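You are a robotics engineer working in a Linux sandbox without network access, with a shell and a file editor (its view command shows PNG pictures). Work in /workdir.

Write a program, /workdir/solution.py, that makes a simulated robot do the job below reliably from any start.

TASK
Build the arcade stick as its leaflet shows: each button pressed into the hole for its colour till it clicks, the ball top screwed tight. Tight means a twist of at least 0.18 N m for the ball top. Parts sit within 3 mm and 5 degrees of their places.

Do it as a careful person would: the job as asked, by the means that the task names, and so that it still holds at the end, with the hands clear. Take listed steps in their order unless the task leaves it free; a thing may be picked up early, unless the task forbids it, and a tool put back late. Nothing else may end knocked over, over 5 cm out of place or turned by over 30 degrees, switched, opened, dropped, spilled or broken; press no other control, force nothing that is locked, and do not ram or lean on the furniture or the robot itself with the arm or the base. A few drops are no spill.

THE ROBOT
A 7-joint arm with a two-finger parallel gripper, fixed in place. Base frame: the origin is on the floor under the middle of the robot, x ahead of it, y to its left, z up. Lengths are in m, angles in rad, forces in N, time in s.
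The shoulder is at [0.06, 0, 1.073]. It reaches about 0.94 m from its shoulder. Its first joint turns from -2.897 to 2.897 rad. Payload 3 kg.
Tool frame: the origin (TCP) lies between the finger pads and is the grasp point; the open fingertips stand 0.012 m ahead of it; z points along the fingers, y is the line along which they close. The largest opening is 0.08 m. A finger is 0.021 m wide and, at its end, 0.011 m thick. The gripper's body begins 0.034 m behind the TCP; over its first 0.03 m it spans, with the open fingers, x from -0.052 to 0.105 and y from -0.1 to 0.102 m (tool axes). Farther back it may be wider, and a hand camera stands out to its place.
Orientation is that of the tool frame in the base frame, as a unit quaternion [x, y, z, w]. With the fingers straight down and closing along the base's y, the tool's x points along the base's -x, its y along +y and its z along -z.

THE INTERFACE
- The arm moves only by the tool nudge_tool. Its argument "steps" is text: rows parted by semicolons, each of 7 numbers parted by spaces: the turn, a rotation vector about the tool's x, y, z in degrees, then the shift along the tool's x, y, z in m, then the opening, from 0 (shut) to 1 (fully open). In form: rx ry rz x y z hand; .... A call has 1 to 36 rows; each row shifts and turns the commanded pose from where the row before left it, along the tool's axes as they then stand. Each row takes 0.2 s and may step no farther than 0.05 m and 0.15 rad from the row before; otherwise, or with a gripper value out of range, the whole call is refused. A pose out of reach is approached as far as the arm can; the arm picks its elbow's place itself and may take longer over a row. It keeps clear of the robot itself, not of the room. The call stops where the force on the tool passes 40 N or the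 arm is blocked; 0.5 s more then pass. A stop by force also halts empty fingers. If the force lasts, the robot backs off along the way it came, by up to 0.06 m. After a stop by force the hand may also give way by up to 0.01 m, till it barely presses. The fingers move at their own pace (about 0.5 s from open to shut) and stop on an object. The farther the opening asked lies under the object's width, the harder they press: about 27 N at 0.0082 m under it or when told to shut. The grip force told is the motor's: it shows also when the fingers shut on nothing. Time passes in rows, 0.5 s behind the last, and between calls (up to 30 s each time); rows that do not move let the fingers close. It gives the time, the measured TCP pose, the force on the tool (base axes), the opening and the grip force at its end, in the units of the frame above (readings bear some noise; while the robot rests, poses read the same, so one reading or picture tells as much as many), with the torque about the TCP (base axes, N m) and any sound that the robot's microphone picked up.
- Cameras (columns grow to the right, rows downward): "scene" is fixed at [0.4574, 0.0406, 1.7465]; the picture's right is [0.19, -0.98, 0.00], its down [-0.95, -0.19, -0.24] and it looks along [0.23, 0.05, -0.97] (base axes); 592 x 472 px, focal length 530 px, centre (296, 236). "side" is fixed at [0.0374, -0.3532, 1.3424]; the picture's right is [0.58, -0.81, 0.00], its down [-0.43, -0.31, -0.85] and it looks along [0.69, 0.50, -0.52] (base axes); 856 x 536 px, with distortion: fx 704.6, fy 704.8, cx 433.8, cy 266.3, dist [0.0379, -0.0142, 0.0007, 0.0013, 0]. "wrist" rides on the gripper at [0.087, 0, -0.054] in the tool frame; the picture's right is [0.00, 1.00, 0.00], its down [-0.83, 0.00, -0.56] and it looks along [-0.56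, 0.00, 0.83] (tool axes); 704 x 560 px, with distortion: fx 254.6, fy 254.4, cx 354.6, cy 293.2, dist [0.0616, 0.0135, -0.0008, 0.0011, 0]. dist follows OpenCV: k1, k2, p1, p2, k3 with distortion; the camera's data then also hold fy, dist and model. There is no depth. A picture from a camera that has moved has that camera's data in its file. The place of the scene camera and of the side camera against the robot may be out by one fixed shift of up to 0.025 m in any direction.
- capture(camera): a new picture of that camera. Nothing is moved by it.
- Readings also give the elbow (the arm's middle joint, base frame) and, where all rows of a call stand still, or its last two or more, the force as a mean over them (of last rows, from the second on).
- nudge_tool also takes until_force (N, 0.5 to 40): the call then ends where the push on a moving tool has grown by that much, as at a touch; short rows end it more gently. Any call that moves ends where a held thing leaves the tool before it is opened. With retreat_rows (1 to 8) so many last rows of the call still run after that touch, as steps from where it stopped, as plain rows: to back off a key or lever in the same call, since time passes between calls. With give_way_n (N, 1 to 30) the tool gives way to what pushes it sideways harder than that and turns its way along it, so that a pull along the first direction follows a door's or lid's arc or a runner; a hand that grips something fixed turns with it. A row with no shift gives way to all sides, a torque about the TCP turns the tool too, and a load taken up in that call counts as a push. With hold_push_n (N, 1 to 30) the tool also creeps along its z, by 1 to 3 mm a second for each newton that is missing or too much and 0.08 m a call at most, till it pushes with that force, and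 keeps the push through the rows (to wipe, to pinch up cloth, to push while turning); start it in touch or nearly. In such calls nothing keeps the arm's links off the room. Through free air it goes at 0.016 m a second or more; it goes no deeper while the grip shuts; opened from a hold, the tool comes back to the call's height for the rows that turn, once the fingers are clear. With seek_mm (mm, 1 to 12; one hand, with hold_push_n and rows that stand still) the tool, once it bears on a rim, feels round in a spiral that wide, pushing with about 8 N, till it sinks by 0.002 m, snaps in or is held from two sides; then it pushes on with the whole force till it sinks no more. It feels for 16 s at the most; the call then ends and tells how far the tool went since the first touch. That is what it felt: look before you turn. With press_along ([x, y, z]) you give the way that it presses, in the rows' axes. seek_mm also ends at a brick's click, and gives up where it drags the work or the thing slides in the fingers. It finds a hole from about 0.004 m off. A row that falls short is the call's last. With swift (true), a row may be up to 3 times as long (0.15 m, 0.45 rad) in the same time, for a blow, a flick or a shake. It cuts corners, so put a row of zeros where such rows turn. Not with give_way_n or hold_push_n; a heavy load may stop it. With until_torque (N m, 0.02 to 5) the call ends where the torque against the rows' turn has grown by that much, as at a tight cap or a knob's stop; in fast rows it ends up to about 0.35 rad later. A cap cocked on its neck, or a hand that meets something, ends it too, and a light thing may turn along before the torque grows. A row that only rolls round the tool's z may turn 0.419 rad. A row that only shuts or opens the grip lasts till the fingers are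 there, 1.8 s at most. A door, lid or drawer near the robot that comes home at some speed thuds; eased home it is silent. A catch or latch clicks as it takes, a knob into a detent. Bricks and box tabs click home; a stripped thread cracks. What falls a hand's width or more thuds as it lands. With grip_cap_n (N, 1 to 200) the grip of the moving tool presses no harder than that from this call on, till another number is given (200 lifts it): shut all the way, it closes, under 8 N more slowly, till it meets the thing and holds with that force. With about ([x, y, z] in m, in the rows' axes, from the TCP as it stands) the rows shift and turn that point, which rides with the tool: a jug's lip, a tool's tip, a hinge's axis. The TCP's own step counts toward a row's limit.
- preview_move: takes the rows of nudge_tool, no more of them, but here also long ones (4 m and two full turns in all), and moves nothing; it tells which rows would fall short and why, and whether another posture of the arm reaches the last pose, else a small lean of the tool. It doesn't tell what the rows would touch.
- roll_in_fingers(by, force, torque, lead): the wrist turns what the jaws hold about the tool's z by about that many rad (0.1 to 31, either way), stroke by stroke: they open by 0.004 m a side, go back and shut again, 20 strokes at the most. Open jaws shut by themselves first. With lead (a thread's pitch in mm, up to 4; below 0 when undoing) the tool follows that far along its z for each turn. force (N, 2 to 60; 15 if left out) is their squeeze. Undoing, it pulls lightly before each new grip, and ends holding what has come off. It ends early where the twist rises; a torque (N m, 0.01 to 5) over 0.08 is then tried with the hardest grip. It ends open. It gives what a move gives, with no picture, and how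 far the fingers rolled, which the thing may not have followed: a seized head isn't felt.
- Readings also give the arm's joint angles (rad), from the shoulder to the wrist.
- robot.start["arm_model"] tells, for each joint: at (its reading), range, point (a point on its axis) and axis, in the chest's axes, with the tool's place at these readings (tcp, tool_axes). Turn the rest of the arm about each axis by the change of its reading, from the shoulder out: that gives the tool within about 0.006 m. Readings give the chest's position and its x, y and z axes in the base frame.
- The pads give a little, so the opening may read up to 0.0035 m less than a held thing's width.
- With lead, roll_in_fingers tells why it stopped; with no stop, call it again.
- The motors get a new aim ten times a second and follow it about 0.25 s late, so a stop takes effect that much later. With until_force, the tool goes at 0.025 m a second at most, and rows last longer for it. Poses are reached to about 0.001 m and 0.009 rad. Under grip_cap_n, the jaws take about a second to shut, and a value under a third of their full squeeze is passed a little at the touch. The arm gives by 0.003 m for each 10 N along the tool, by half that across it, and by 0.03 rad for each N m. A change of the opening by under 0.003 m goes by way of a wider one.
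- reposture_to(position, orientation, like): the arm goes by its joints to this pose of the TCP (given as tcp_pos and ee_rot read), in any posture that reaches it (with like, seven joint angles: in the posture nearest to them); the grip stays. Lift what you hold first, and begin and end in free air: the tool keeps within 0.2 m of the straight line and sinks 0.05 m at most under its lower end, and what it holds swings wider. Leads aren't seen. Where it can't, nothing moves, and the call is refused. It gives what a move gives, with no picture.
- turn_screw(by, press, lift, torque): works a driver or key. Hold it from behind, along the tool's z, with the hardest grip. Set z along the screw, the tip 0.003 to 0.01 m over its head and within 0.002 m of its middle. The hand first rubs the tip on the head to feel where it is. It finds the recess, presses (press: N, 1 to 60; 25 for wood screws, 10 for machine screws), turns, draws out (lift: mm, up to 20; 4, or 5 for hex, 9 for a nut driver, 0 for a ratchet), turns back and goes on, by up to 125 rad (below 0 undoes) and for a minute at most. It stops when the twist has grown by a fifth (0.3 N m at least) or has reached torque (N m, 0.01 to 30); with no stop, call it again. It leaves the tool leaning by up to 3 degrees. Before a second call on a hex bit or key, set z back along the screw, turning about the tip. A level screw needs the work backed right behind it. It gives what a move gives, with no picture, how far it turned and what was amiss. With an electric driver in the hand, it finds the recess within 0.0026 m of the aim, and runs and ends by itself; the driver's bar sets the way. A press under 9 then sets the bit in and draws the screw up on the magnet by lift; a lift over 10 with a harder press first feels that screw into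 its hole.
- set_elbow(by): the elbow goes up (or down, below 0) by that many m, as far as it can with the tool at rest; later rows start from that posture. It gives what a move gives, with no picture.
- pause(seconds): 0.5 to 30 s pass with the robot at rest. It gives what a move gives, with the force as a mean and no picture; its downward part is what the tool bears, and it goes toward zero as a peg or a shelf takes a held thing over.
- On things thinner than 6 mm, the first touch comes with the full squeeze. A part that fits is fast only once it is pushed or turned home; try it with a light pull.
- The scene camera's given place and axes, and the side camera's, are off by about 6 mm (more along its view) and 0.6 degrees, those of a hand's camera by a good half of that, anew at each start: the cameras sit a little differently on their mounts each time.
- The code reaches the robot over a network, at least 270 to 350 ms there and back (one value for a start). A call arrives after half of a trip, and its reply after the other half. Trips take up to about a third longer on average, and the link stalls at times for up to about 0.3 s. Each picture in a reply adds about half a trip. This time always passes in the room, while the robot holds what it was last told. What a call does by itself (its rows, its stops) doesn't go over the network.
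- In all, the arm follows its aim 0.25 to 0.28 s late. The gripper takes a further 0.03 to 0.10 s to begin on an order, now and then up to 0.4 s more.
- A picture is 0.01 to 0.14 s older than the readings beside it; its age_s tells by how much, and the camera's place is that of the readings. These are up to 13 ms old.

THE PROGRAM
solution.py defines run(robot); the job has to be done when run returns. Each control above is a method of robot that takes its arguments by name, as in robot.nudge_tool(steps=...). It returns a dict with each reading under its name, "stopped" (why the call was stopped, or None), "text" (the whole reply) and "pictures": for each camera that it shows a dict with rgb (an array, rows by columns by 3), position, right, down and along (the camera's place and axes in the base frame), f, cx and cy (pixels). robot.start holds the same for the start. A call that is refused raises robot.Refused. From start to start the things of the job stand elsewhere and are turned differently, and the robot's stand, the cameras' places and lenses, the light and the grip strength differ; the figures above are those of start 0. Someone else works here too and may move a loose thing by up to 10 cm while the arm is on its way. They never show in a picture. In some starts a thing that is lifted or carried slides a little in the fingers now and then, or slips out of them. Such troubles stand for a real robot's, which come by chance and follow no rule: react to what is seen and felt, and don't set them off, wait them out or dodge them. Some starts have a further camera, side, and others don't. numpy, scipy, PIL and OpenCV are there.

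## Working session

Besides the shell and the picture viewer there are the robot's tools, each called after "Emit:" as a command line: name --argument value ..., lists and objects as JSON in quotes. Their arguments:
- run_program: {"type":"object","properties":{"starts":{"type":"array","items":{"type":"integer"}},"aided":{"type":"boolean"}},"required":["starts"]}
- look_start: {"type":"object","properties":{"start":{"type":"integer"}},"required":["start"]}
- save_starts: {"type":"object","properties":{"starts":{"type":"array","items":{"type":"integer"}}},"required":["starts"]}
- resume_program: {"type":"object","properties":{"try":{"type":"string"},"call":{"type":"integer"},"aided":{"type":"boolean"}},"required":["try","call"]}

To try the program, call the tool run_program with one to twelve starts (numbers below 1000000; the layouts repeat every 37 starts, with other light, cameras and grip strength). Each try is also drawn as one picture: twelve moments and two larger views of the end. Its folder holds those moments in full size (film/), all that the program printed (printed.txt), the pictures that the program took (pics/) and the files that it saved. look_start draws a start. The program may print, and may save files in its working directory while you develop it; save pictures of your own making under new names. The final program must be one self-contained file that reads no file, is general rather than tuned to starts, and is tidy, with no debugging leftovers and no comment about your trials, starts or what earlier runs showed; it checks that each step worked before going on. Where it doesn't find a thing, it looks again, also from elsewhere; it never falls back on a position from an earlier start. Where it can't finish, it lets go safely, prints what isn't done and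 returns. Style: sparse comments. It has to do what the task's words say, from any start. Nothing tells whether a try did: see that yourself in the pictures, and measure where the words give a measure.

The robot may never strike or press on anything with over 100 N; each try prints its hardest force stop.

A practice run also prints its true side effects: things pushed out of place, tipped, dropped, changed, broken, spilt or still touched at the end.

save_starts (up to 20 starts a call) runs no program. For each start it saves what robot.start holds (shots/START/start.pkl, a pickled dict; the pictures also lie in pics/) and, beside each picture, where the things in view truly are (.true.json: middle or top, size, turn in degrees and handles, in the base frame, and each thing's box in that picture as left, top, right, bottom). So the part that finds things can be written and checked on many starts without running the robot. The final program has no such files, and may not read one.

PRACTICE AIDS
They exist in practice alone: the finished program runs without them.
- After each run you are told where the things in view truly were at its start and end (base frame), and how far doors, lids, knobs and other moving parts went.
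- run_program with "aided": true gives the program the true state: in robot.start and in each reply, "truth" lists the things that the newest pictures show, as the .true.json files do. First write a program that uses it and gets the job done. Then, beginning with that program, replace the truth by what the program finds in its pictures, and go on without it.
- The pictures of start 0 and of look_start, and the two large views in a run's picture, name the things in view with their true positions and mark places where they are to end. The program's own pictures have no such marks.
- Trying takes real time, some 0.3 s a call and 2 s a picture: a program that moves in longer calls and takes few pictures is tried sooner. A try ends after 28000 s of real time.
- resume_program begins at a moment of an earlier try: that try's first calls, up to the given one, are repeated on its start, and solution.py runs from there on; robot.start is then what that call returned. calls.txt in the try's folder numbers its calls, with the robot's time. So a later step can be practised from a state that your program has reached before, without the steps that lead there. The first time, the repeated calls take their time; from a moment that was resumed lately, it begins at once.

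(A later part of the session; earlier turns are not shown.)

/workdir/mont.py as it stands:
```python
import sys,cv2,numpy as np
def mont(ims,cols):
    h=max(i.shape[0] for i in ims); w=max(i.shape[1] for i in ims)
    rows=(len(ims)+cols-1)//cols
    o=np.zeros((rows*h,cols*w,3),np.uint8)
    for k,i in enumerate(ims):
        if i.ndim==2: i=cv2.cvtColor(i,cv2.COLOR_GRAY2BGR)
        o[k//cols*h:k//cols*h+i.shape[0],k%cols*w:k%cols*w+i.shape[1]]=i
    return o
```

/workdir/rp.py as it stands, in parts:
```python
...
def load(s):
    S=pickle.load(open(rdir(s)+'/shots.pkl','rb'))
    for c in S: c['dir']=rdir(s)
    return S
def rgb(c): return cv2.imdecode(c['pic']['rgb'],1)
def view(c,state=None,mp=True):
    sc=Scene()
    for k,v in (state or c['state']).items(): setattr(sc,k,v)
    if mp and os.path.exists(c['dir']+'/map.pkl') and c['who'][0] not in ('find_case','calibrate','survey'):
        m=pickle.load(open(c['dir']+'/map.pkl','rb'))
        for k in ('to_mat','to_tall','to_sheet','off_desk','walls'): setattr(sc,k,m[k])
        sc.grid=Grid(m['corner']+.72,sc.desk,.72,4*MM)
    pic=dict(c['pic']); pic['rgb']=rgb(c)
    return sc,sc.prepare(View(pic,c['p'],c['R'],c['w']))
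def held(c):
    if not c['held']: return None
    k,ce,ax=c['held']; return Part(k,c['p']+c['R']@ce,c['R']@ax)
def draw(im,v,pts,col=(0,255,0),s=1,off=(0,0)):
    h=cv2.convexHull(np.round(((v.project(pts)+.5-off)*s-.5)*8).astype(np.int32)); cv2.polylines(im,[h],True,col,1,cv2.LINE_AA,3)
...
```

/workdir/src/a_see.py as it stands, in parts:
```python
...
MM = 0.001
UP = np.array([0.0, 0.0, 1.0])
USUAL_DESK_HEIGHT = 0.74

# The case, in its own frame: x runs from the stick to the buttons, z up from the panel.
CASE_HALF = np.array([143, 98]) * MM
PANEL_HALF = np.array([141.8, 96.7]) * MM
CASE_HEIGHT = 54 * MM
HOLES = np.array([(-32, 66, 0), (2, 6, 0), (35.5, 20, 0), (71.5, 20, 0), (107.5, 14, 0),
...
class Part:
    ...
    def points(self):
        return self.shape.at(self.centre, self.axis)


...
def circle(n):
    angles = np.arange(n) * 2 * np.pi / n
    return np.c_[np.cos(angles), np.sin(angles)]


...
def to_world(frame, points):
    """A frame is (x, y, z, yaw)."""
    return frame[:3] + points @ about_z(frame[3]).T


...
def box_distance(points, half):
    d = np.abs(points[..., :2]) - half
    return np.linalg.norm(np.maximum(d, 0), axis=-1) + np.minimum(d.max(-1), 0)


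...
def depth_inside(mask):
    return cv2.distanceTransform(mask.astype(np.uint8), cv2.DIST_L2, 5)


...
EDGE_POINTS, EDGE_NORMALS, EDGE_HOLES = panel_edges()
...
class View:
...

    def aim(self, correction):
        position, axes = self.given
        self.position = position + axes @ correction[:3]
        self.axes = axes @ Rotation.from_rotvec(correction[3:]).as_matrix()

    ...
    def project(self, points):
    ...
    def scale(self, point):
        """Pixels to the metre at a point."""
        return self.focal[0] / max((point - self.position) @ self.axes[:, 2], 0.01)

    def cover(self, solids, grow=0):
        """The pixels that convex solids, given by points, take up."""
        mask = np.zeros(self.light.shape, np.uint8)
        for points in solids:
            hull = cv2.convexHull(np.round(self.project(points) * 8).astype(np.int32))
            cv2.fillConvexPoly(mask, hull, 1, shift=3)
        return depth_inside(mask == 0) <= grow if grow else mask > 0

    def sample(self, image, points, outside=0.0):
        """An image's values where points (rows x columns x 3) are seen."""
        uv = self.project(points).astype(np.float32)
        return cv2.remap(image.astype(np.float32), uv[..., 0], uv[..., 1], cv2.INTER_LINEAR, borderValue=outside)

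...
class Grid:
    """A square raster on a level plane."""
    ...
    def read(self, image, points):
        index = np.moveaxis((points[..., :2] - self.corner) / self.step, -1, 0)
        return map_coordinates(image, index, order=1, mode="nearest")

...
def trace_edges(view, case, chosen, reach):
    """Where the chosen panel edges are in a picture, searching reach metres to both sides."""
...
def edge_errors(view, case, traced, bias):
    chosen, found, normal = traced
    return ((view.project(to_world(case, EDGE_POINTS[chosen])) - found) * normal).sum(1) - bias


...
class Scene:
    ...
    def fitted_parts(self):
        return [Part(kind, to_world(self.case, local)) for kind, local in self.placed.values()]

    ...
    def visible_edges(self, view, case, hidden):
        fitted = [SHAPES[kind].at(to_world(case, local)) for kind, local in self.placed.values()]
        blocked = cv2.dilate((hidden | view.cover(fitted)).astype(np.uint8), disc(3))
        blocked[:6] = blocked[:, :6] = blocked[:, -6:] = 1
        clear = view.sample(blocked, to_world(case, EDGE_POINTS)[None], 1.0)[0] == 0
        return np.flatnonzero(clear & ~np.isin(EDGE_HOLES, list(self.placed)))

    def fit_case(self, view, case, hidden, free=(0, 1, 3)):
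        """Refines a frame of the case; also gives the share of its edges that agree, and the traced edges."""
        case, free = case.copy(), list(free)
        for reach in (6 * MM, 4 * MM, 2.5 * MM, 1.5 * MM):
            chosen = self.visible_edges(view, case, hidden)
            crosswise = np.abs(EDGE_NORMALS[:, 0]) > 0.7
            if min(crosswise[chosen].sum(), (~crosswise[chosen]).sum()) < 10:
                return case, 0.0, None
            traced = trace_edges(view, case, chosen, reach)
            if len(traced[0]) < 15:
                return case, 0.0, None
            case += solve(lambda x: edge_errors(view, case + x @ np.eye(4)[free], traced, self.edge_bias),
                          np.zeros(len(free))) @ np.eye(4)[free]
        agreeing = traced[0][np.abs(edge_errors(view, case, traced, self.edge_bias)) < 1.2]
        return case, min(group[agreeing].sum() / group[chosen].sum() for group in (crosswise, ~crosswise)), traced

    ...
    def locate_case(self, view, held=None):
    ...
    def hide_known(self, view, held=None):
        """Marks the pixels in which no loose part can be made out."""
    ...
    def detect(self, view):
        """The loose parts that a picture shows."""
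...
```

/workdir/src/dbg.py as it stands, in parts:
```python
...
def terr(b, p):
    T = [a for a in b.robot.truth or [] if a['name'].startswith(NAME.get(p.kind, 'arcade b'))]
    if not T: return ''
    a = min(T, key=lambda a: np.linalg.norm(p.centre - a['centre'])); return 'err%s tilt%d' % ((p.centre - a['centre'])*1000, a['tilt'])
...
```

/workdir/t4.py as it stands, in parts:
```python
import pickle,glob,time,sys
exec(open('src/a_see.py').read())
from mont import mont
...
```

View /workdir/v/a.png

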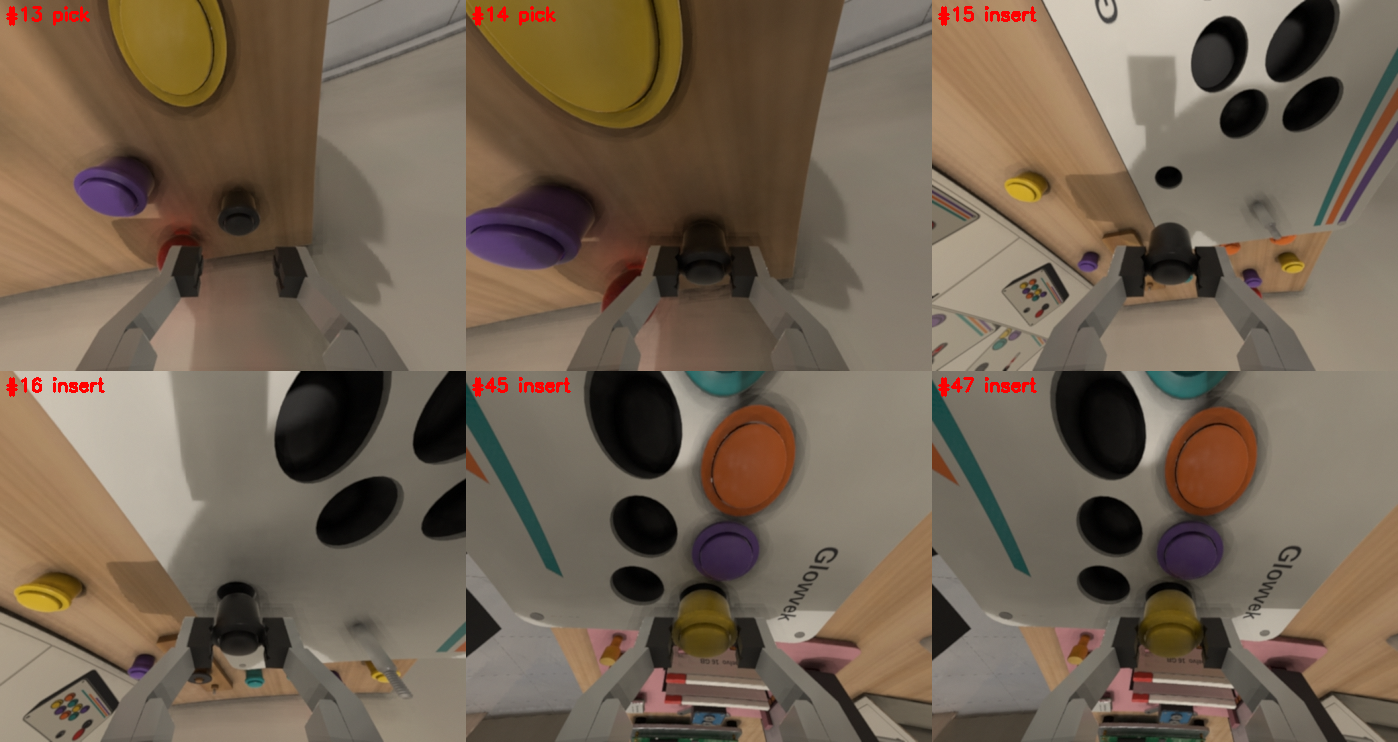

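```bash
cd /workdir && cat > d1.py <<'EOF'
from rp import *
S=load(41); ims=[]
for i in (45,28):
    c=S[i]; sc,v=view(c); h=held(c)
    hidden=v.hand|v.cover([h.points],4)
    case,share,tr=sc.fit_case(v,sc.case,hidden)
    ch=sc.visible_edges(v,sc.case,hidden)
    print(i,case*1000,share,len(ch),tr and len(tr[0]))
    im=cv2.resize(rgb(c)[...,::-1],None,fx=1,fy=1).copy()
    for p in v.project(to_world(sc.case,EDGE_POINTS[ch])): cv2.circle(im,tuple(np.round(p).astype(int)),2,(0,0,255),-1)
    if tr:
        e=edge_errors(v,case,tr,sc.edge_bias)
        for p,k in zip(tr[1],e): cv2.circle(im,tuple(np.round(p).astype(int)),2,(0,255,0) if abs(k)<1.2 else (255,0,0),-1)
        print(np.round(e,1))
    for p in sc.fitted_parts(): draw(im,v,p.points)
    ims.append(im)
cv2.imwrite('v/a.png',mont(ims,2))
print(S[45]['state']['correction']*1000, S[45]['truth'][:2])
EOF
python d1.py
```

```text
45 [ 441.3  194.4  792.1 4726.1] 0.5522388059701493 111 92
[ 0.6  0.2 -0.1 -0.5 -0.7 -1.  -1.6 -1.8 -1.9 -2.4 -0.3 -0.2 -0.1  0.2  0.2  0.2  0.6  0.5 -0.6 -0.5 -0.5 -0.4 -0.2 -0.7 -0.9 -0.8 -0.8 -0.9 -0.7 -0.4 -0.4 -0.1 -0.2  0.1  0.1 -0.1 -0.3 -0.3 -0.2
 -0.4 -0.2 -0.3 -0.7 -0.6 -0.9 -0.5  1.5  0.  -0.7 -0.3 -0.1 -0.2  0.   0.1  0.2  0.4  0.2 -0.   0.4  0.1 -0.3 -0.5 -0.5 -0.5 -0.7 -0.6  1.9  1.7  1.5  0.7  0.7  0.6  0.6 -0.1  2.   1.9  1.7  1.7
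  1.6  1.5  1.5  1.4  1.4 -1.2 -1.2 -1.1 -1.1 -1.  -1.  -0.9 -0.8  2.1]
28 [ 440.8  194.2  792.1 4727.6] 0.7631578947368421 175 161
[-0.1  0.6  1.   1.2  1.4 -0.5 -0.6 -0.7 -0.8 -0.2 -0.4  3.1 -0.4 -1.  -1.9 -1.8 -1.9 -2.1 -1.9 -1.6 -1.5 -1.1 -0.6 -0.1  0.2  0.8  1.   0.9  0.9  0.8  0.6  0.3  0.2 -0.6 -0.5 -1.4  2.   0.6 -1.4
 -1.2 -1.3 -1.1 -0.7 -0.5 -0.2  0.2  0.3  0.4  1.2  1.2  0.5  0.3  0.2 -0.  -0.2 -0.2 -0.4  0.1  0.1  0.3  0.4  0.4  0.7  1.   0.2  0.3  0.  -0.2 -0.3 -0.5  0.4  0.3  0.5  0.4  0.6  0.5  0.3  0.1
 -0.2 -0.2 -0.4 -0.5 -0.5 -0.3 -0.3  2.7  1.3  1.2  1.1  1.   1.   0.8 -0.5 -0.3 -0.5 -0.2 -0.5 -0.1 -0.2 -0.3 -0.2 -0.3 -0.4 -0.2 -0.1 -0.2 -0.3 -0.4 -0.1  0.   0.1  0.1  0.2  0.3  0.4  0.4  0.5
  0.4  0.5  0.6  0.6  0.5  0.7  0.7  0.7  0.7  0.7  0.7  0.6  0.5  0.4  0.4  0.2  0.2  0.2  0.   0.  -0.  -0.1 -0.1 -0.1 -0.2 -0.4 -0.3 -0.3  0.4  0.5  0.5  0.6  0.5  0.5  0.6  0.6  0.7 -0.7 -0.7
 -0.8 -0.8 -0.8 -0.9 -0.8]
[-1.9  3.1 11.7  2.   2.8 -4.9] [{'name': 'arcade stick case', 'centre': [0.441, 0.195, 0.786], 'size': [0.286, 0.196, 0.092], 'yaw': -89.0, 'tilt': 0, 'foot_top_z': [0.74, 0.831]}, {'name': 'shaft sleeve', 'centre': [0.682, 0.452, 0.754], 'size': [0.014, 0.014, 0.028], 'yaw': 176.0, 'tilt': 0, 'foot_top_z': [0.74, 0.768]}]
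```

View /workdir/v/a.png

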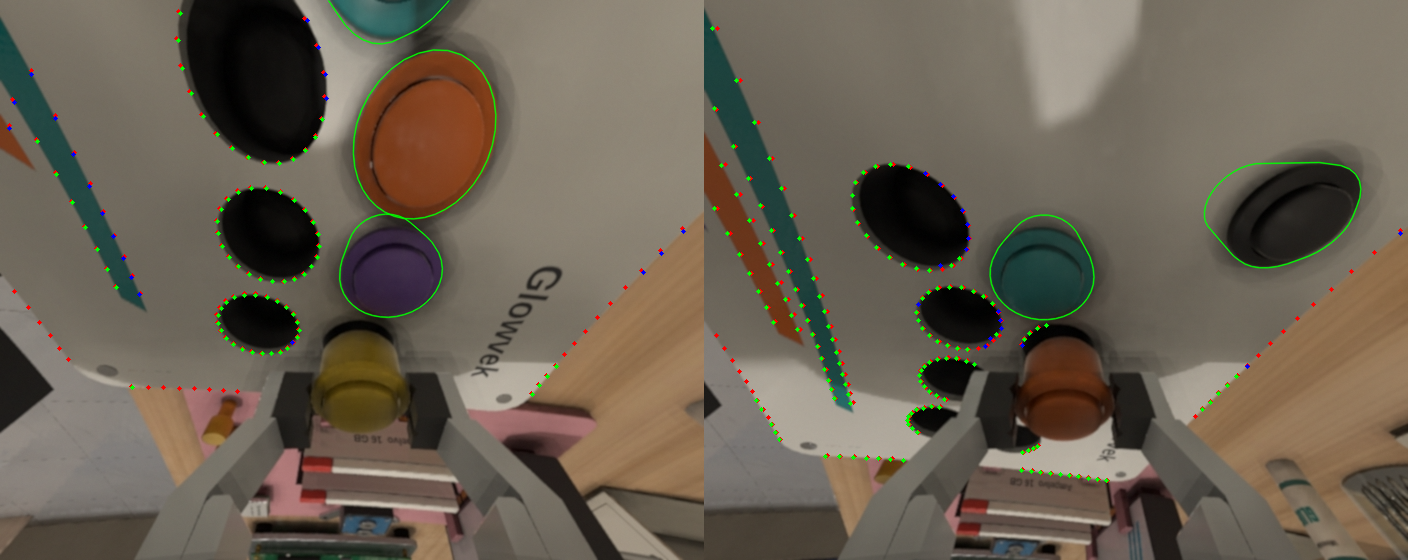

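```bash
cd /workdir && cat > d2.py <<'EOF'
from rp import *
import rp
from scipy.optimize import least_squares
S=load(sys.argv[1]); V=[]
for i,c in enumerate(S):
    if i==0: continue
    st=dict(c['state']); 
    if i<12: st=dict(S[12]['state'])
    sc,v=view(c,st); h=held(c)
    hidden=v.hand|v.cover([h.points] if h else [],4)
    case,share,tr=sc.fit_case(v,sc.case,hidden)
    if share>.5 and len(tr[0])>60:
        tr=trace_edges(v,case,sc.visible_edges(v,case,hidden),1.5*MM)
        V.append((i,v,tr))
    if i>47: break
print([i for i,_,_ in V])
sc,_=view(S[20])
n=len(EDGE_POINTS)
# groups
grp=np.where(EDGE_HOLES>=0,0,np.where(box_distance(EDGE_POINTS,PANEL_HALF)>-1e-4,1,2))
lid=np.zeros(n,int); k=0
for j in range(n):
    if grp[j]>0 and (j==0 or (EDGE_NORMALS[j]!=EDGE_NORMALS[j-1]).any() ): k+=1
    lid[j]=k
print(k)
def model(x,free):
    P=EDGE_POINTS.copy()
    if free:
        dh=x[11:29].reshape(9,2); P[grp==0,:2]+=dh[EDGE_HOLES[grp==0]]
        P[grp==0]+=EDGE_NORMALS[grp==0]*np.where(EDGE_HOLES[grp==0]==0,x[29],x[30])[:,None]
        P[grp>0]+=EDGE_NORMALS[grp>0]*x[31:41][lid[grp>0]-1][:,None]
        P[grp==1,2]+=x[41]; P[grp==2,2]+=x[42]
    return P
def res(x,free,use,sel=None):
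    P=model(x,free); out=[]
    for i,v,(ch,f,nr) in V:
        if sel and not sel(i): continue
        v.aim(x[4:10]); m=np.isin(grp[ch],use)
        out.append((((v.project(to_world(x[:4],P[ch]))-f)*nr).sum(1)-x[10]/MM)[m])
    return np.concatenate(out+[x[11:]/MM*.05])
x0=np.r_[sc.case,sc.correction,sc.edge_bias*MM,np.zeros(32)]
print('start',x0[:11]*1000)
for free,use,sel in ((0,(0,1,2),lambda i:i<8),(0,(0,2),lambda i:i<8),(0,(0,),lambda i:i<8),(0,(0,1,2),None),(0,(0,),None),(1,(0,1,2),None),(1,(0,1,2),lambda i:i<8)):
    r=least_squares(res,x0,args=(free,use,sel),loss='cauchy',f_scale=.4,x_scale=MM)
    np.set_printoptions(precision=2)
    print(free,use,bool(sel),'med',np.median(abs(r.fun)).round(3),r.x[:11]*1000)
    if free: print(r.x[11:29]*1000,r.x[29:31]*1000,r.x[31:41]*1000,r.x[41:]*1000)
EOF
python d2.py 41
```

```text
[1, 2, 3, 4, 5, 6, 7, 8, 9, 10, 11, 15, 16, 22, 23, 27, 28, 29, 30, 38, 39, 44, 45, 46, 47, 48]
10
start [ 440.9  195.   792.1 4728.3   -1.9    3.1   11.7    2.     2.8   -4.9    0.5]
0 (0, 1, 2) True med 0.178 [ 441.04  194.55  792.09 4726.85   -1.84    3.14   11.66    1.98    2.71   -4.96    0.53]
0 (0, 2) True med 0.147 [ 441.08  194.63  792.37 4726.48   -1.91    3.31   11.75    2.51    3.12   -4.98    0.59]
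0 (0,) True med 0.126 [ 441.16  194.55  792.07 4725.83   -1.81    3.15   11.68    2.06    2.75   -5.51    0.58]
0 (0, 1, 2) False med 0.235 [ 441.14  194.62  792.25 4726.     -2.1     2.83   11.61    0.55    3.38   -3.89    0.52]
0 (0,) False med 0.177 [ 441.26  194.62  792.32 4724.79   -2.12    2.82   11.59    0.35    3.43   -3.79    0.61]
1 (0, 1, 2) False med 0.166 [ 442.4   189.07  792.52 4725.16   -2.12    2.95   11.6     0.61    3.24   -3.74    0.53]
[-5.35 -1.12 -5.53 -1.05 -5.6  -1.08 -5.66 -1.13 -5.71 -1.15 -5.48 -1.   -5.53 -1.03 -5.62 -1.07 -5.69 -1.08] [-0.13 -0.03] [-0.96 -5.15  1.27  5.87 -1.17  0.91 -1.    1.13 -1.16  1.08] [-0.24  0.14]
1 (0, 1, 2) True med 0.109 [ 440.98  196.46  792.58 4726.66   -1.95    3.23   11.88    1.81    3.41   -5.4     0.5 ]
[ 2.04 -0.    1.89  0.13  1.74  0.09  1.65  0.07  1.54  0.08  1.91  0.27  1.76  0.22  1.63  0.2   1.54  0.18] [-0.17 -0.09] [ 0.23  2.13  0.02 -1.48  0.08 -0.45  0.33 -0.16  0.17 -0.31] [-0.53  0.25]
```

```bash
cd /workdir && cat > d3.py <<'EOF'
from rp import *
S=load(41); ims=[]
def crop(i,part,Z=420,extra=None):
    c=S[i]; sc,v=view(c)
    if callable(part): part=part(sc,c)
    px=v.project(part.points); m=(px.min(0)+px.max(0))/2; r=int((px.max(0)-px.min(0)).max()*.62)+4
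    x0,y0=(m-r).astype(int); s=Z/(2*r)
    im=cv2.warpAffine(rgb(c)[...,::-1],np.array([[s,0,-(x0-.5)*s-.5],[0,s,-(y0-.5)*s-.5]]),(Z,Z),flags=cv2.INTER_CUBIC)
    im=np.clip(im*1.6,0,255).astype(np.uint8)
    for ring in part.points.reshape(-1,36,3): draw(im,v,ring,(0,255,0),s,np.array([x0,y0]))
    cv2.putText(im,str(i),(5,20),0,.6,(0,0,255),2); ims.append(im)
def T(kind,xy): return lambda sc,c: Part(kind,np.r_[xy,sc.desk+.013])
def Hh(k): return lambda sc,c: [Part(kd,to_world(sc.case,l)) for h,(kd,l) in sc.placed.items() if h==k][0]
crop(13,T('purple',(.412,.526))); crop(14,T('purple',(.412,.526))); crop(13,T('start',(.351,.565)))
crop(45,Hh(2)); crop(45,Hh(3)); crop(28,Hh(0))
crop(45,lambda sc,c:held(c)); crop(15,lambda sc,c:held(c)); crop(22,lambda sc,c:held(c))
cv2.imwrite('v/a.png',mont(ims,3))
EOF
python d3.py
```

```text
(no output)
```

View /workdir/v/a.png

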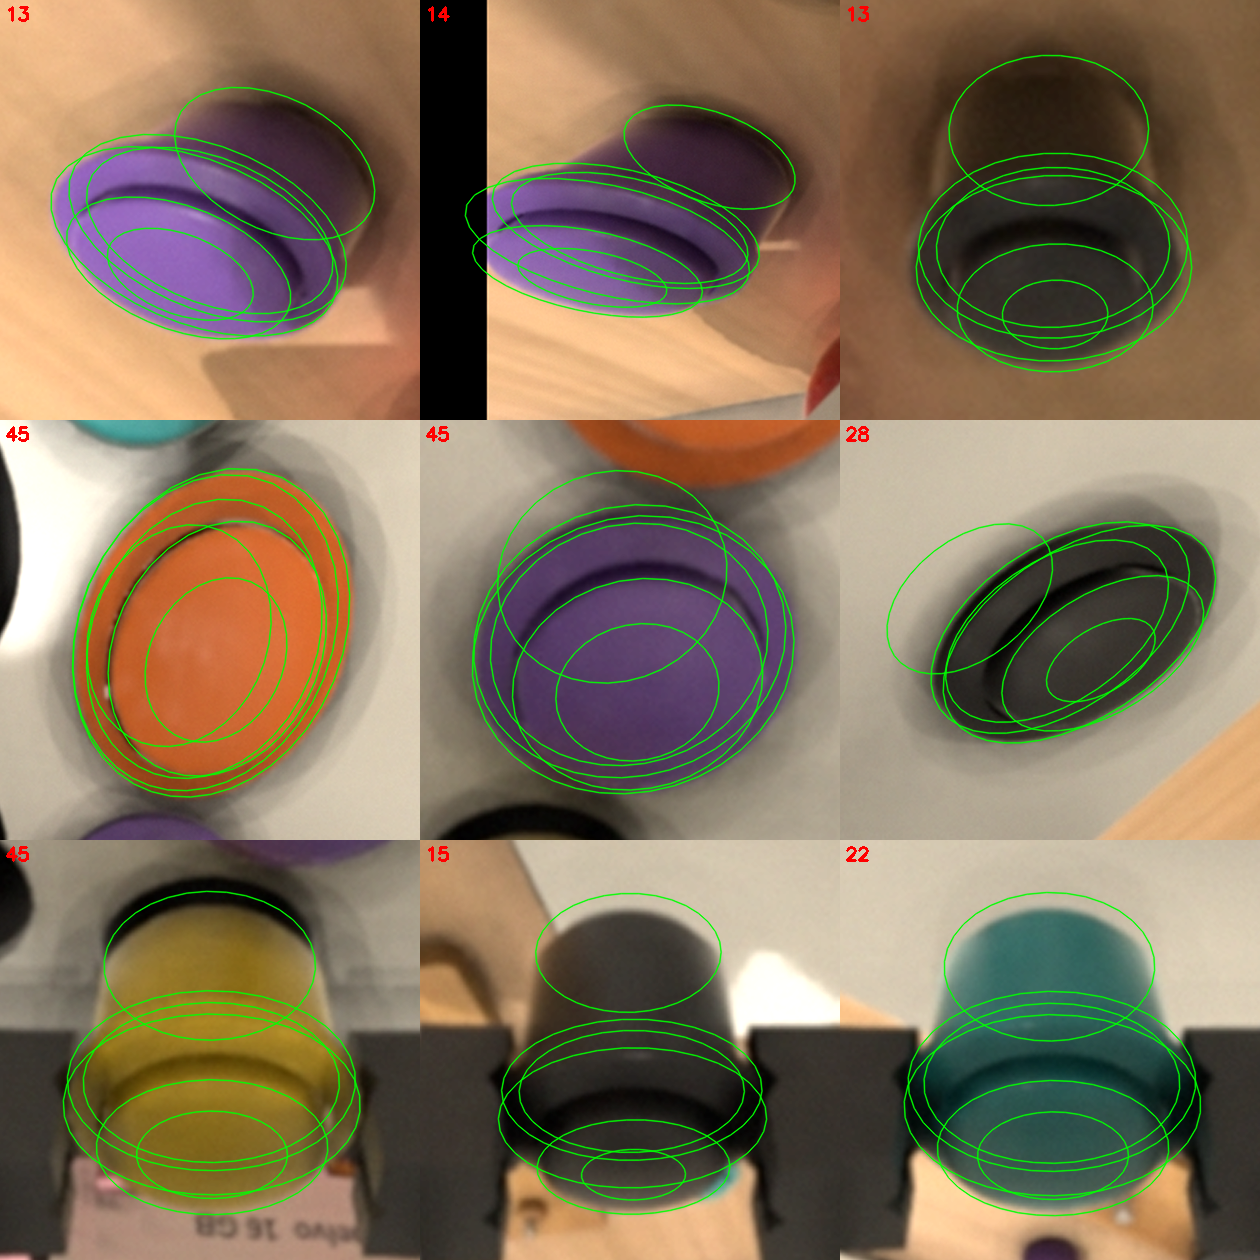

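```bash
cd /workdir && python - <<'EOF'
import pickle,glob
for d in ('runs/007_start9','runs/010_start9','runs/005_start4'):
    S=pickle.load(open(d+'/shots.pkl','rb'))
    print(d,S[0].keys())
    for c in S[-3:]:
        for a in c.get('truth') or []:
            if a['name'].split()[0] in('dust','shaft','ball') or a['centre'][2]>.78: print(c['tag'],a['name'],a['centre'],a['size'],a.get('foot_top_z'))
EOF
cat runs/007_start9/printed.txt | tail -30 | cut -c1-250
```

```text
runs/007_start9 dict_keys(['position', 'right', 'down', 'along', 'f', 'cx', 'cy', 'fy', 'dist', 'model', 'age_s', 'rgb', 'tcp', 'Rt', 'tag', 'w'])
runs/010_start9 dict_keys(['position', 'right', 'down', 'along', 'f', 'cx', 'cy', 'fy', 'dist', 'model', 'age_s', 'rgb', 'tcp', 'Rt', 'tag', 'w'])
runs/005_start4 dict_keys(['position', 'right', 'down', 'along', 'f', 'cx', 'cy', 'fy', 'dist', 'model', 'age_s', 'rgb', 'tcp', 'Rt', 'tag', 'w'])
[428.6  206.09] -88.53714362702281 [792.75  -1.04  -5.37  -0.7   -7.52  -1.54  -1.02  11.91  14.94] [0.11, 0.14, 0.16, 0.23, 0.1]
shaft [418.45 290.36 794.  ]
shut t 37.0 p [0.6752, 0.4543, 0.7645] F [0.6, 0.0, -0.3] M [0.0, 0.01, -0.01] w 0.0135 37.2 ['mean force: [-0.1, -0.1, -0.23]'] None
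lift t 39.0 p [0.6737, 0.4532, 0.8798] F [-0.1, -0.7, -0.1] M [0.0, -0.02, -0.01] w 0.0135 36.9 [] None
sleeve t 50.5 p [0.4187, 0.2907, 0.8441] F [-0.1, 0.0, 0.7] M [-0.02, 0.01, -0.01] w 0.0135 36.8 ["stopped in row 12: the force on the tool changed by as much as was asked; the commanded pose now lies on the row's line, as far along as the tool got"]
   TRUE [([0.419, 0.291, 0.808], 0, -1.0, [0.794, 0.822])]
shut t 64.2 p [0.6079, 0.4399, 0.769] F [0.1, 0.6, 0.3] M [0.01, 0.01, 0.04] w 0.0386 37.2 ['mean force: [-0.08, -0.23, 0.01]'] None
lift t 66.3 p [0.6083, 0.4398, 0.8789] F [-0.3, 0.7, 0.2] M [0.02, 0.02, 0.02] w 0.0386 37.0 [] None
washer t 79.3 p [0.4187, 0.2913, 0.8062] F [-0.5, 0.4, 0.4] M [0.0, -0.01, 0.02] w 0.0386 37.3 ['stops so far: 1, the hardest at 40 N', 'stopped in row 20: the force on the tool passed its limit at 40 N (the readings are from after the stop); the com
   TRUE [([0.419, 0.291, 0.795], 0, -92.0, [0.794, 0.796])]
shut t 97.0 p [0.605, 0.2398, 0.758] F [0.0, -0.3, 0.1] M [-0.02, -0.02, 0.01] w 0.0 28.6 ['mean force: [0.06, 0.11, 0.18]', 'stops so far: 1, the hardest at 40 N'] None
lift t 99.2 p [0.6046, 0.2405, 0.8797] F [0.5, 0.4, -0.3] M [-0.03, -0.01, 0.04] w 0.0 28.6 ['stops so far: 1, the hardest at 40 N'] None
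ball t 110.1 p [0.4182, 0.2902, 0.8435] F [-0.2, -0.9, 0.4] M [0.01, 0.03, -0.01] w 0.0 28.9 ['stops so far: 1, the hardest at 40 N', "stopped in row 12: the force on the tool changed by as much as was asked; the commanded pose now lies on the row's 
   TRUE [([0.593, 0.313, 0.756], 0, -138.0, [0.74, 0.773])]
roll t 114.1 p [0.4182, 0.2902, 0.8435] F [-0.4, -0.4, -0.8] M [-0.01, -0.01, 0.02] w 0.0 29.0 ['mean force: [-0.03, -0.24, -0.03]', 'stops so far: 1, the hardest at 40 N', 'fingers rolled: 0.0', 'strokes: 0', 'stopped: the jaws are shut, and hold no
   TRUE [([0.593, 0.313, 0.756], 0, -138.0, [0.74, 0.773])]
   TRUE [([0.593, 0.313, 0.756], 0, -138.0, [0.74, 0.773])]
```

```bash
cd /workdir && cat > d4.py <<'EOF'
from rp import *
S=load(41)
for a,b in ((12,13),(13,14),(17,18),(19,20),(24,25),(31,32),(41,42),(12,17),(24,19)):
    (sc,va),(_,vb)=view(S[a]),view(S[b]); out=[]
    zs=np.arange(.734,.7461,.0005)
    for z in zs:
        g=Grid(vb.position,z,.09,.5*MM); ims=[]; m=True
        for v in (va,vb):
            L=np.log(v.light+5); im=v.sample(L,g.points); ok=v.sample(v.wood&~v.hand,g.points)>.99
            ims.append(cv2.GaussianBlur(im,(0,0),1.5)-cv2.GaussianBlur(im,(0,0),5)); m=m&(depth_inside(ok)>14)
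        m&=(abs(ims[0])<.02)&(abs(ims[1])<.02)
        out.append(np.corrcoef(ims[0][m],ims[1][m])[0,1])
    print(a,b,zs[np.argmax(out)].round(4),max(out).round(2),min(out).round(2))
EOF
python d4.py
```

```text
12 13 0.74 0.6 0.5
13 14 0.7395 0.76 0.58
17 18 0.7385 0.47 0.14
19 20 0.739 0.46 0.27
24 25 0.739 0.51 0.32
31 32 0.7395 0.3 0.22
41 42 0.739 0.59 0.39
12 17 0.739 0.47 -0.2
24 19 0.738 0.32 0.03
```

```bash
cd /workdir && cat >> d2.py <<'EOF'
F0=[(v.focal.copy(),v.middle.copy(),v.dist.copy()) for _,v,_ in V]
def res2(y,free,use,sel):
    for (_,v,_),(f,m,d) in zip(V,F0): v.focal=f*(1+y[-5]); v.middle=m+y[-4:-2]*1000; v.dist=d+np.r_[y[-2:]*5,0,0,0]
    return res(y[:-5],free,use,sel)
for free,use,sel in ((0,(0,1,2),lambda i:i<8),(0,(0,1,2),None),(1,(0,1,2),None),(1,(0,1,2),lambda i:i<8)):
    r=least_squares(res2,np.r_[x0,np.zeros(5)],args=(free,use,sel),loss='cauchy',f_scale=.4,x_scale=MM)
    print('INTR',free,use,bool(sel),'med',np.median(abs(r.fun)).round(3),r.x[:11]*1000,r.x[-5:]*1000, r.x[41:43]*1000)
EOF
python d2.py 41 | grep INTR; python - <<'EOF'
import pickle,numpy as np
np.set_printoptions(suppress=True,precision=1,linewidth=200)
c=pickle.load(open('/workdir/cal.pkl','rb'))
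for k,v in c.items(): print(k,[np.array(x)*1000 for x in (v.values() if isinstance(v,dict) else v)][:2])
EOF
```

```text
INTR 0 (0, 1, 2) True med 0.162 [ 441.    194.58  792.04 4726.92   -1.78    2.62   13.01    1.33    2.04   -5.08    0.55] [-5.46 -0.2  -0.41 -0.59 -0.36] [-0. -0.]
INTR 0 (0, 1, 2) False med 0.216 [ 441.13  194.62  792.16 4725.91   -2.17    2.58   12.11    1.03    2.32   -3.98    0.54] [-2.87 -0.45 -0.5  -0.04 -0.15] [-0. -0.]
INTR 1 (0, 1, 2) False med 0.16 [ 443.06  193.84  792.33 4724.89   -2.18    2.72   11.89    1.58    2.54   -3.72    0.54] [-1.19 -0.33 -0.53 -0.12 -0.05] [-0.26  0.16]
INTR 1 (0, 1, 2) True med 0.097 [ 441.25  196.92  791.81 4726.68   -1.81    2.57   12.66    2.73    2.58   -5.61    0.52] [-4.76 -0.09 -0.85 -0.31  0.18] [-0.54  0.32]
runs/012_start37/shots.pkl [array([ 2.5, -1.3,  6.8,  0.2,  4. , -2.4]), np.float64(438.5642694613021)]
runs/012_start42/shots.pkl [array([ 1. ,  4.3,  1.8, -0.6, -3.7,  4.9]), np.float64(270.445289607675)]
runs/012_start44/shots.pkl [array([1.4, 2. , 5.5, 0.4, 0.5, 3.8]), np.float64(166.60477261206205)]
runs/012_start47/shots.pkl [array([-0.3,  0.8, -0.1, -7.1,  3.3, -3.1]), np.float64(256.02370504575583)]
runs/012_start52/shots.pkl [array([-0.4,  2.1,  6.2,  1.8, -3.3,  1.8]), np.float64(211.53784254158302)]
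runs/012_start53/shots.pkl [array([-1.3,  2.8,  2.1, -2.3, -4.9,  2.7]), np.float64(312.1287044124267)]
runs/012_start56/shots.pkl [array([-3.9,  3.5, -1.8, -0.4,  2.2, -3.1]), np.float64(350.4811519564592)]
runs/012_start63/shots.pkl [array([ 0.7, -3.2,  2.1,  2. , -9.3, -1.5]), np.float64(271.2288551054269)]
runs/012_start65/shots.pkl [array([ 0.1,  0.6,  2.4,  1. , -6.8,  0.9]), np.float64(219.7761881699911)]
runs/012_start68/shots.pkl [array([ 2.4, -1. , -0.9, -1.3, -4.9,  1. ]), np.float64(197.50396758207523)]
runs/012_start72/shots.pkl [array([-0.8, -0.4,  2.3,  1.1, -1.6,  4.9]), np.float64(392.58576338646134)]
runs/012_start73/shots.pkl [array([ 0. ,  0.4, -0.4,  5.3,  8.4,  2.9]), np.float64(319.1286868132016)]
```

```bash
cd /workdir && python - <<'EOF'
import re
s=open('src/a_see.py').read()
s=s.replace("CASE_HEIGHT = 54 * MM","CASE_HEIGHT = 53.6 * MM")
s=s.replace("USUAL_DESK_HEIGHT = 0.74\n","USUAL_DESK_HEIGHT = 0.74\nSIGHT_OFFSET = 1.4 * MM * UP  # the panel's edges look this much lower than they feel\n")
s=s.replace("self.position = position + axes @ correction[:3]","self.position = position + axes @ correction[:3] + SIGHT_OFFSET")
s=s.replace("""        agreeing = traced[0][np.abs(edge_errors(view, case, traced, self.edge_bias)) < 1.2]
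""","""        tolerance = 0.8 + 0.5 * MM * view.scale(to_world(case, EDGE_POINTS[traced[0]]))
        agreeing = traced[0][np.abs(edge_errors(view, case, traced, self.edge_bias)) < tolerance]
""")
s=s.replace("return self.focal[0] / max((point - self.position) @ self.axes[:, 2], 0.01)","return self.focal[0] / np.maximum((point - self.position) @ self.axes[:, 2], 0.01)")
open('src/a_see.py','w').write(s)
s=open('rp.py').read()
s=s.replace("    if mp and","    if '013_start41' in c['dir'] and sc.case is not None: sc.case=sc.case+[0,0,.0014,0]; sc.desk=sc.case[2]-CASE_HEIGHT\n    if mp and")
open('rp.py','w').write(s)
EOF
cat > d5.py <<'EOF'
from rp import *
S=load(sys.argv[1]); ims=[]
NAME = {'start':'small','sleeve':'shaft','washer':'dust','ball':'ball'}
allT=[]
for i,c in enumerate(S):
    if i<12 or i>47: continue
    sc,v=view(c); h=held(c); ok=sc.locate_case(v,h); sc.hide_known(v,h)
    for p in sc.detect(v):
        T=[a for a in c['truth'] if a['name'].startswith(NAME.get(p.kind,'arcade b'))]
        e=min([np.linalg.norm(p.centre[:2]-a['centre'][:2]) for a in T],default=1)
        if e>.006:
            px=v.project(p.centre); x0,y0=(px-35).astype(int); s=3
            im=cv2.warpAffine(rgb(c)[...,::-1],np.array([[s,0,-(x0-.5)*s-.5],[0,s,-(y0-.5)*s-.5]]),(210,210),flags=cv2.INTER_CUBIC)
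            draw(im,v,p.points,(0,255,0),s,np.array([x0,y0])); cv2.putText(im,'%d %s %d e%d d%d'%(i,p.kind[:3],p.match*100,e*1000,100*np.linalg.norm(p.centre-v.position)),(2,15),0,.5,(0,0,255),2); ims.append(im)
    print(i,ok,end='; ')
cv2.imwrite('v/a.png',mont(ims,6))
EOF
python d5.py 41
```

```text
12 False; 13 False; 14 False; 15 True; 16 True; 17 False; 18 False; 19 False; 20 False; 21 False; 22 True; 23 True; 24 True; 25 False; 26 False; 27 True; 28 True; 29 True; 30 True; 31 False; 32 False; 33 False; 34 False; 35 False; 36 False; 37 False; 38 True; 39 True; 40 False; 41 False; 42 False; 43 False; 44 True; 45 True; 46 True; 47 True; 
```

View /workdir/v/a.png

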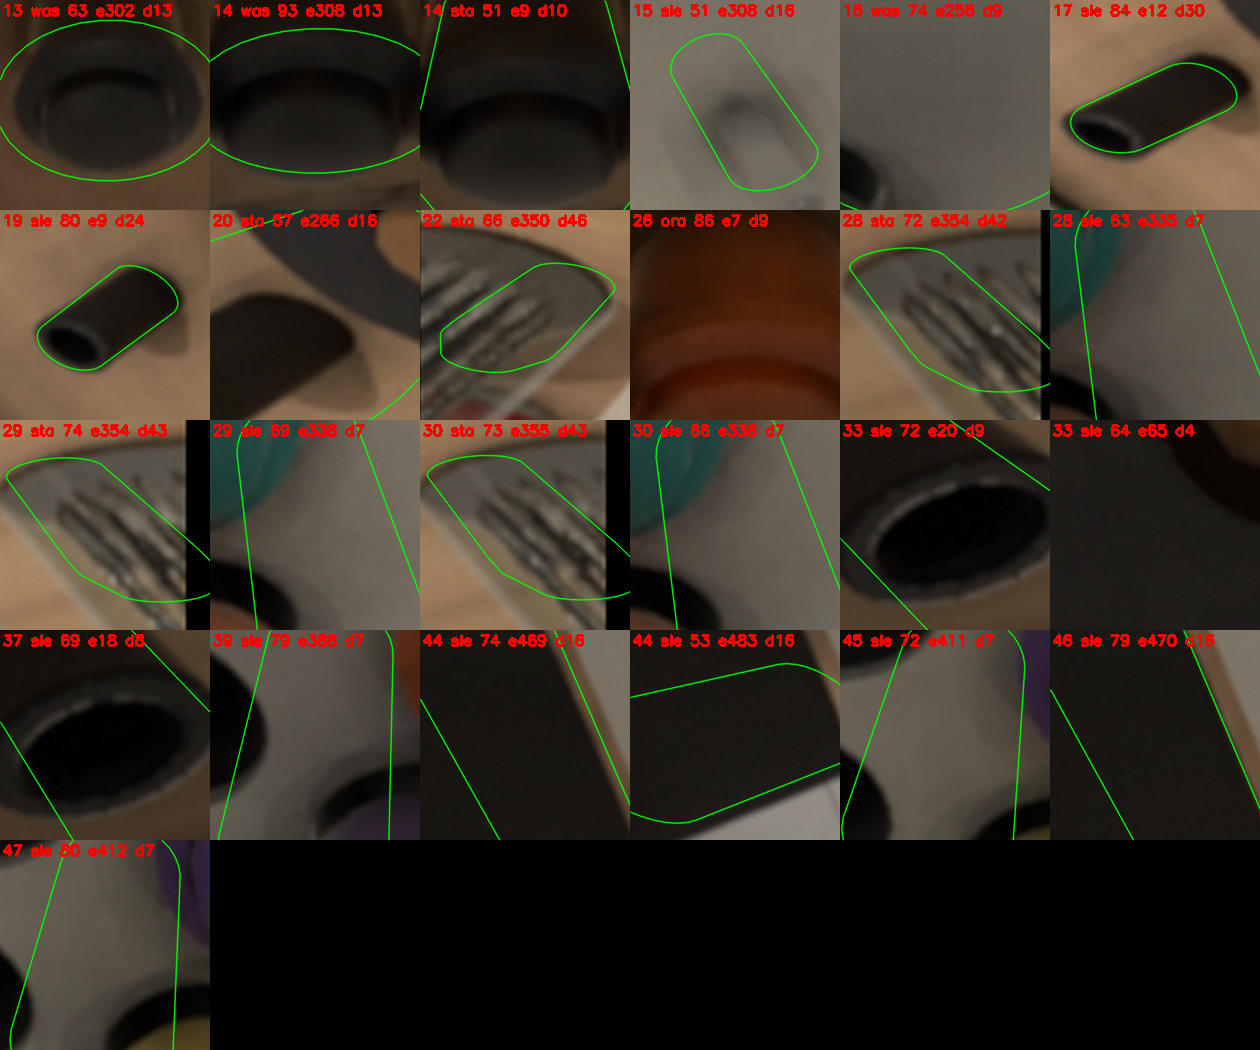

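```bash
cd /workdir && cat t4.py | head -40; python - <<'EOF'
import pickle
S=pickle.load(open('runs/012_start37/shots.pkl','rb')); print(len(S),S[0].keys(),[c.get('tag') for c in S])
EOF
```

```text
import pickle,glob,time,sys
exec(open('src/a_see.py').read())
from mont import mont
np.set_printoptions(suppress=True,precision=1,linewidth=200)
C=pickle.load(open('cal.pkl','rb')); ims=[]; maps=[]
NAME={'start':'small','sleeve':'shaft','washer':'dust','ball':'ball'}
for f in list(C)[:12]:
    S=pickle.load(open(f,'rb')); sc=Scene(); sc.correction,sc.edge_bias,sc.white,sc.desk,sc.case=C[f]
    V=[sc.prepare(View(c,c['tcp'],c['Rt'],c['w'])) for c in S]
    sc.locate_stand(V[3]); 
    sc.loose=[Part('teal',np.array(a['centre'])) for a in S[3]['truth']+S[1]['truth'] if 'case' not in a['name'] and 'nut' not in a['name']]
    t=time.time(); sc.map_desk(V[:4],np.array([.06,0,1.07])); 
    im=V[3].sample(S[3]['rgb'][...,::-1],sc.grid.points); im0=V[0].sample(S[0]['rgb'][...,::-1],sc.grid.points); im[im.sum(2)==0]=im0[im.sum(2)==0]; im=im.astype(np.uint8)
    for m,col in ((sc.to_mat<0,(255,0,255)),(sc.to_tall<0,(0,0,255)),(sc.to_sheet<0,(255,0,0)),(sc.off_desk<0,(0,255,0))):
        cv2.polylines(im,cv2.findContours(m.astype(np.uint8),cv2.RETR_LIST,cv2.CHAIN_APPROX_SIMPLE)[0],True,col,1)
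    maps.append(im[::-1,::-1]); print('map t%.1f'%(time.time()-t),'walls',(sc.walls[1]-sc.walls[0]@[.06,0])*100,np.degrees(np.arctan2(*sc.walls[0][0][::-1])).round(1))
    for i in (3,9):
        c=S[i]; v=V[i]; ok=sc.locate_case(v); sc.hide_known(v); t=time.time(); D=sc.detect(v); t=time.time()-t
        o=[]; im=c['rgb'][...,::-1].copy()
        for p in D:
            T=[a for a in c['truth'] if a['name'].startswith(NAME.get(p.kind,'arcade b'))]
            e=min([distance(p.centre,np.array(a['centre'])) for a in T]+[.999])*1000
            o.append('%s%s%d/%d'%(p.kind[:2],'L' if p.axis[2]<.5 else '',e,p.match*100)+('!!' if e>6 else '')) if e>6 or p.kind in NAME else 0
            if e>6: u=v.project(p.centre).astype(int); cv2.polylines(im,[cv2.convexHull((v.project(p.points)*8).astype(np.int32))],True,(0,0,255),1,cv2.LINE_AA,3); ims.append(cv2.resize(cv2.getRectSubPix(im,(90,90),(float(u[0]),float(u[1]))),None,fx=2,fy=2))
        print(f[14:17],i,ok,len(D),'t%.1f'%t,' '.join(o)); 
cv2.imwrite('v/a.png',np.vstack([mont(maps,4)[:,:1440],mont(ims,8)]))
11 dict_keys(['position', 'right', 'down', 'along', 'f', 'cx', 'cy', 'fy', 'dist', 'model', 'age_s', 'rgb', 'tcp', 'Rt', 'tag', 'w', 'truth']) ['over', 'over', 'over', 'case', 'case', 'case', 'case', 'case', 'case', 'mid', 'mid']
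```

```bash
cd /workdir && cat tr.py && python - <<'EOF'
from tr import *
from mont import *
ims=[]
for s,name in ((35,'shaft'),(36,'ball'),(10,'ball'),(15,'ball')):
    import json
    for cam in ('scene','side'):
        try: T=json.load(open(f'shots/{s}/pics/000_{cam}.true.json'))
        except Exception as e: continue
        T=T if isinstance(T,list) else list(T.values())[0]
        for a in T:
            if a['name'].startswith(name):
                print(s,cam,a); b=a['box']; im=cv2.imread(f'shots/{s}/pics/000_{cam}.png')
                ims.append(cv2.resize(cv2.getRectSubPix(im,(90,90),((b[0]+b[2])/2,(b[1]+b[3])/2)),None,fx=3.6,fy=3.6,interpolation=cv2.INTER_CUBIC))
cv2.imwrite('v/a.png',mont(ims,4))
EOF
```

```text
import json,pickle,numpy as np
def truth(s):
    out=[]
    for c in ('scene','side','wrist'):
        try: t=json.load(open(f'shots/{s}/pics/000_{c}.true.json'))['things']
        except Exception: continue
        for a in t:
            if not any(b['name']==a['name'] and np.allclose(a['centre'],b['centre']) for b in out): out.append(a)
    return out
def start(s): return pickle.load(open(f'shots/{s}/start.pkl','rb'))Traceback (most recent call last):
  File "<stdin>", line 10, in <module>
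TypeError: 'float' object is not iterable
```

View /workdir/v/a.png

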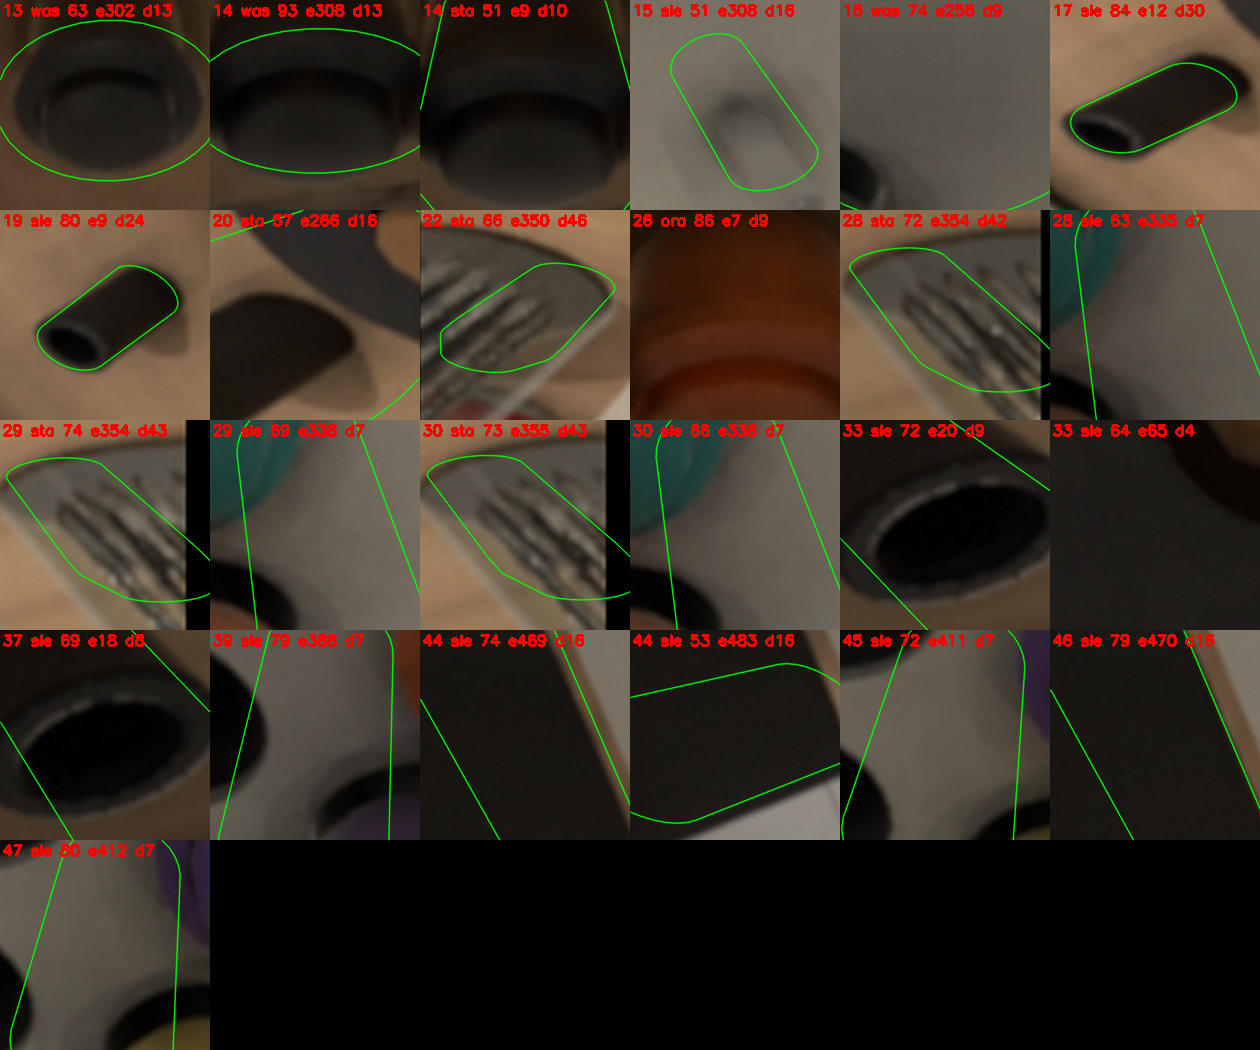

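```bash
cd /workdir && python - <<'EOF'
from tr import *
from mont import *
ims=[]
for s,name in ((35,'shaft'),(36,'ball'),(10,'ball'),(15,'ball')):
    import json
    for cam in ('scene','side'):
        try: T=json.load(open(f'shots/{s}/pics/000_{cam}.true.json'))['things']
        except Exception as e: continue
        for a in T:
            if a['name'].startswith(name):
                print(s,cam,a); b=a['box']; im=cv2.imread(f'shots/{s}/pics/000_{cam}.png')
                ims.append(cv2.resize(cv2.getRectSubPix(im,(90,90),((b[0]+b[2])/2,(b[1]+b[3])/2)),None,fx=3.6,fy=3.6,interpolation=cv2.INTER_CUBIC))
cv2.imwrite('v/a.png',mont(ims,4))
EOF
```

```text
35 scene {'name': 'shaft sleeve', 'centre': [0.642, -0.053, 0.747], 'size': [0.014, 0.014, 0.028], 'yaw': 30.0, 'tilt': 90, 'foot_top_z': [0.738, 0.756], 'box': [235, 236, 250, 253]}
35 side {'name': 'shaft sleeve', 'centre': [0.642, -0.053, 0.747], 'size': [0.014, 0.014, 0.028], 'yaw': 30.0, 'tilt': 90, 'foot_top_z': [0.738, 0.756], 'box': [422, 325, 446, 339]}
36 scene {'name': 'ball top', 'centre': [0.646, -0.172, 0.756], 'size': [0.035, 0.035, 0.033], 'yaw': 165.0, 'tilt': 147, 'foot_top_z': [0.731, 0.781], 'box': [287, 148, 303, 164]}
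36 side {'name': 'ball top', 'centre': [0.646, -0.172, 0.756], 'size': [0.035, 0.035, 0.033], 'yaw': 165.0, 'tilt': 147, 'foot_top_z': [0.731, 0.781], 'box': [435, 363, 465, 394]}
10 scene {'name': 'ball top', 'centre': [0.56, 0.584, 0.757], 'size': [0.035, 0.035, 0.033], 'yaw': -119.0, 'tilt': 58, 'foot_top_z': [0.729, 0.785], 'box': [263, 155, 282, 175]}
10 side {'name': 'ball top', 'centre': [0.56, 0.584, 0.757], 'size': [0.035, 0.035, 0.033], 'yaw': -119.0, 'tilt': 58, 'foot_top_z': [0.729, 0.785], 'box': [387, 240, 404, 257]}
15 scene {'name': 'ball top', 'centre': [0.479, 0.489, 0.756], 'size': [0.035, 0.035, 0.033], 'yaw': -10.0, 'tilt': 147, 'foot_top_z': [0.731, 0.781], 'box': [234, 342, 251, 360]}
15 side {'name': 'ball top', 'centre': [0.479, 0.489, 0.756], 'size': [0.035, 0.035, 0.033], 'yaw': -10.0, 'tilt': 147, 'foot_top_z': [0.731, 0.781], 'box': [346, 234, 368, 257]}
```

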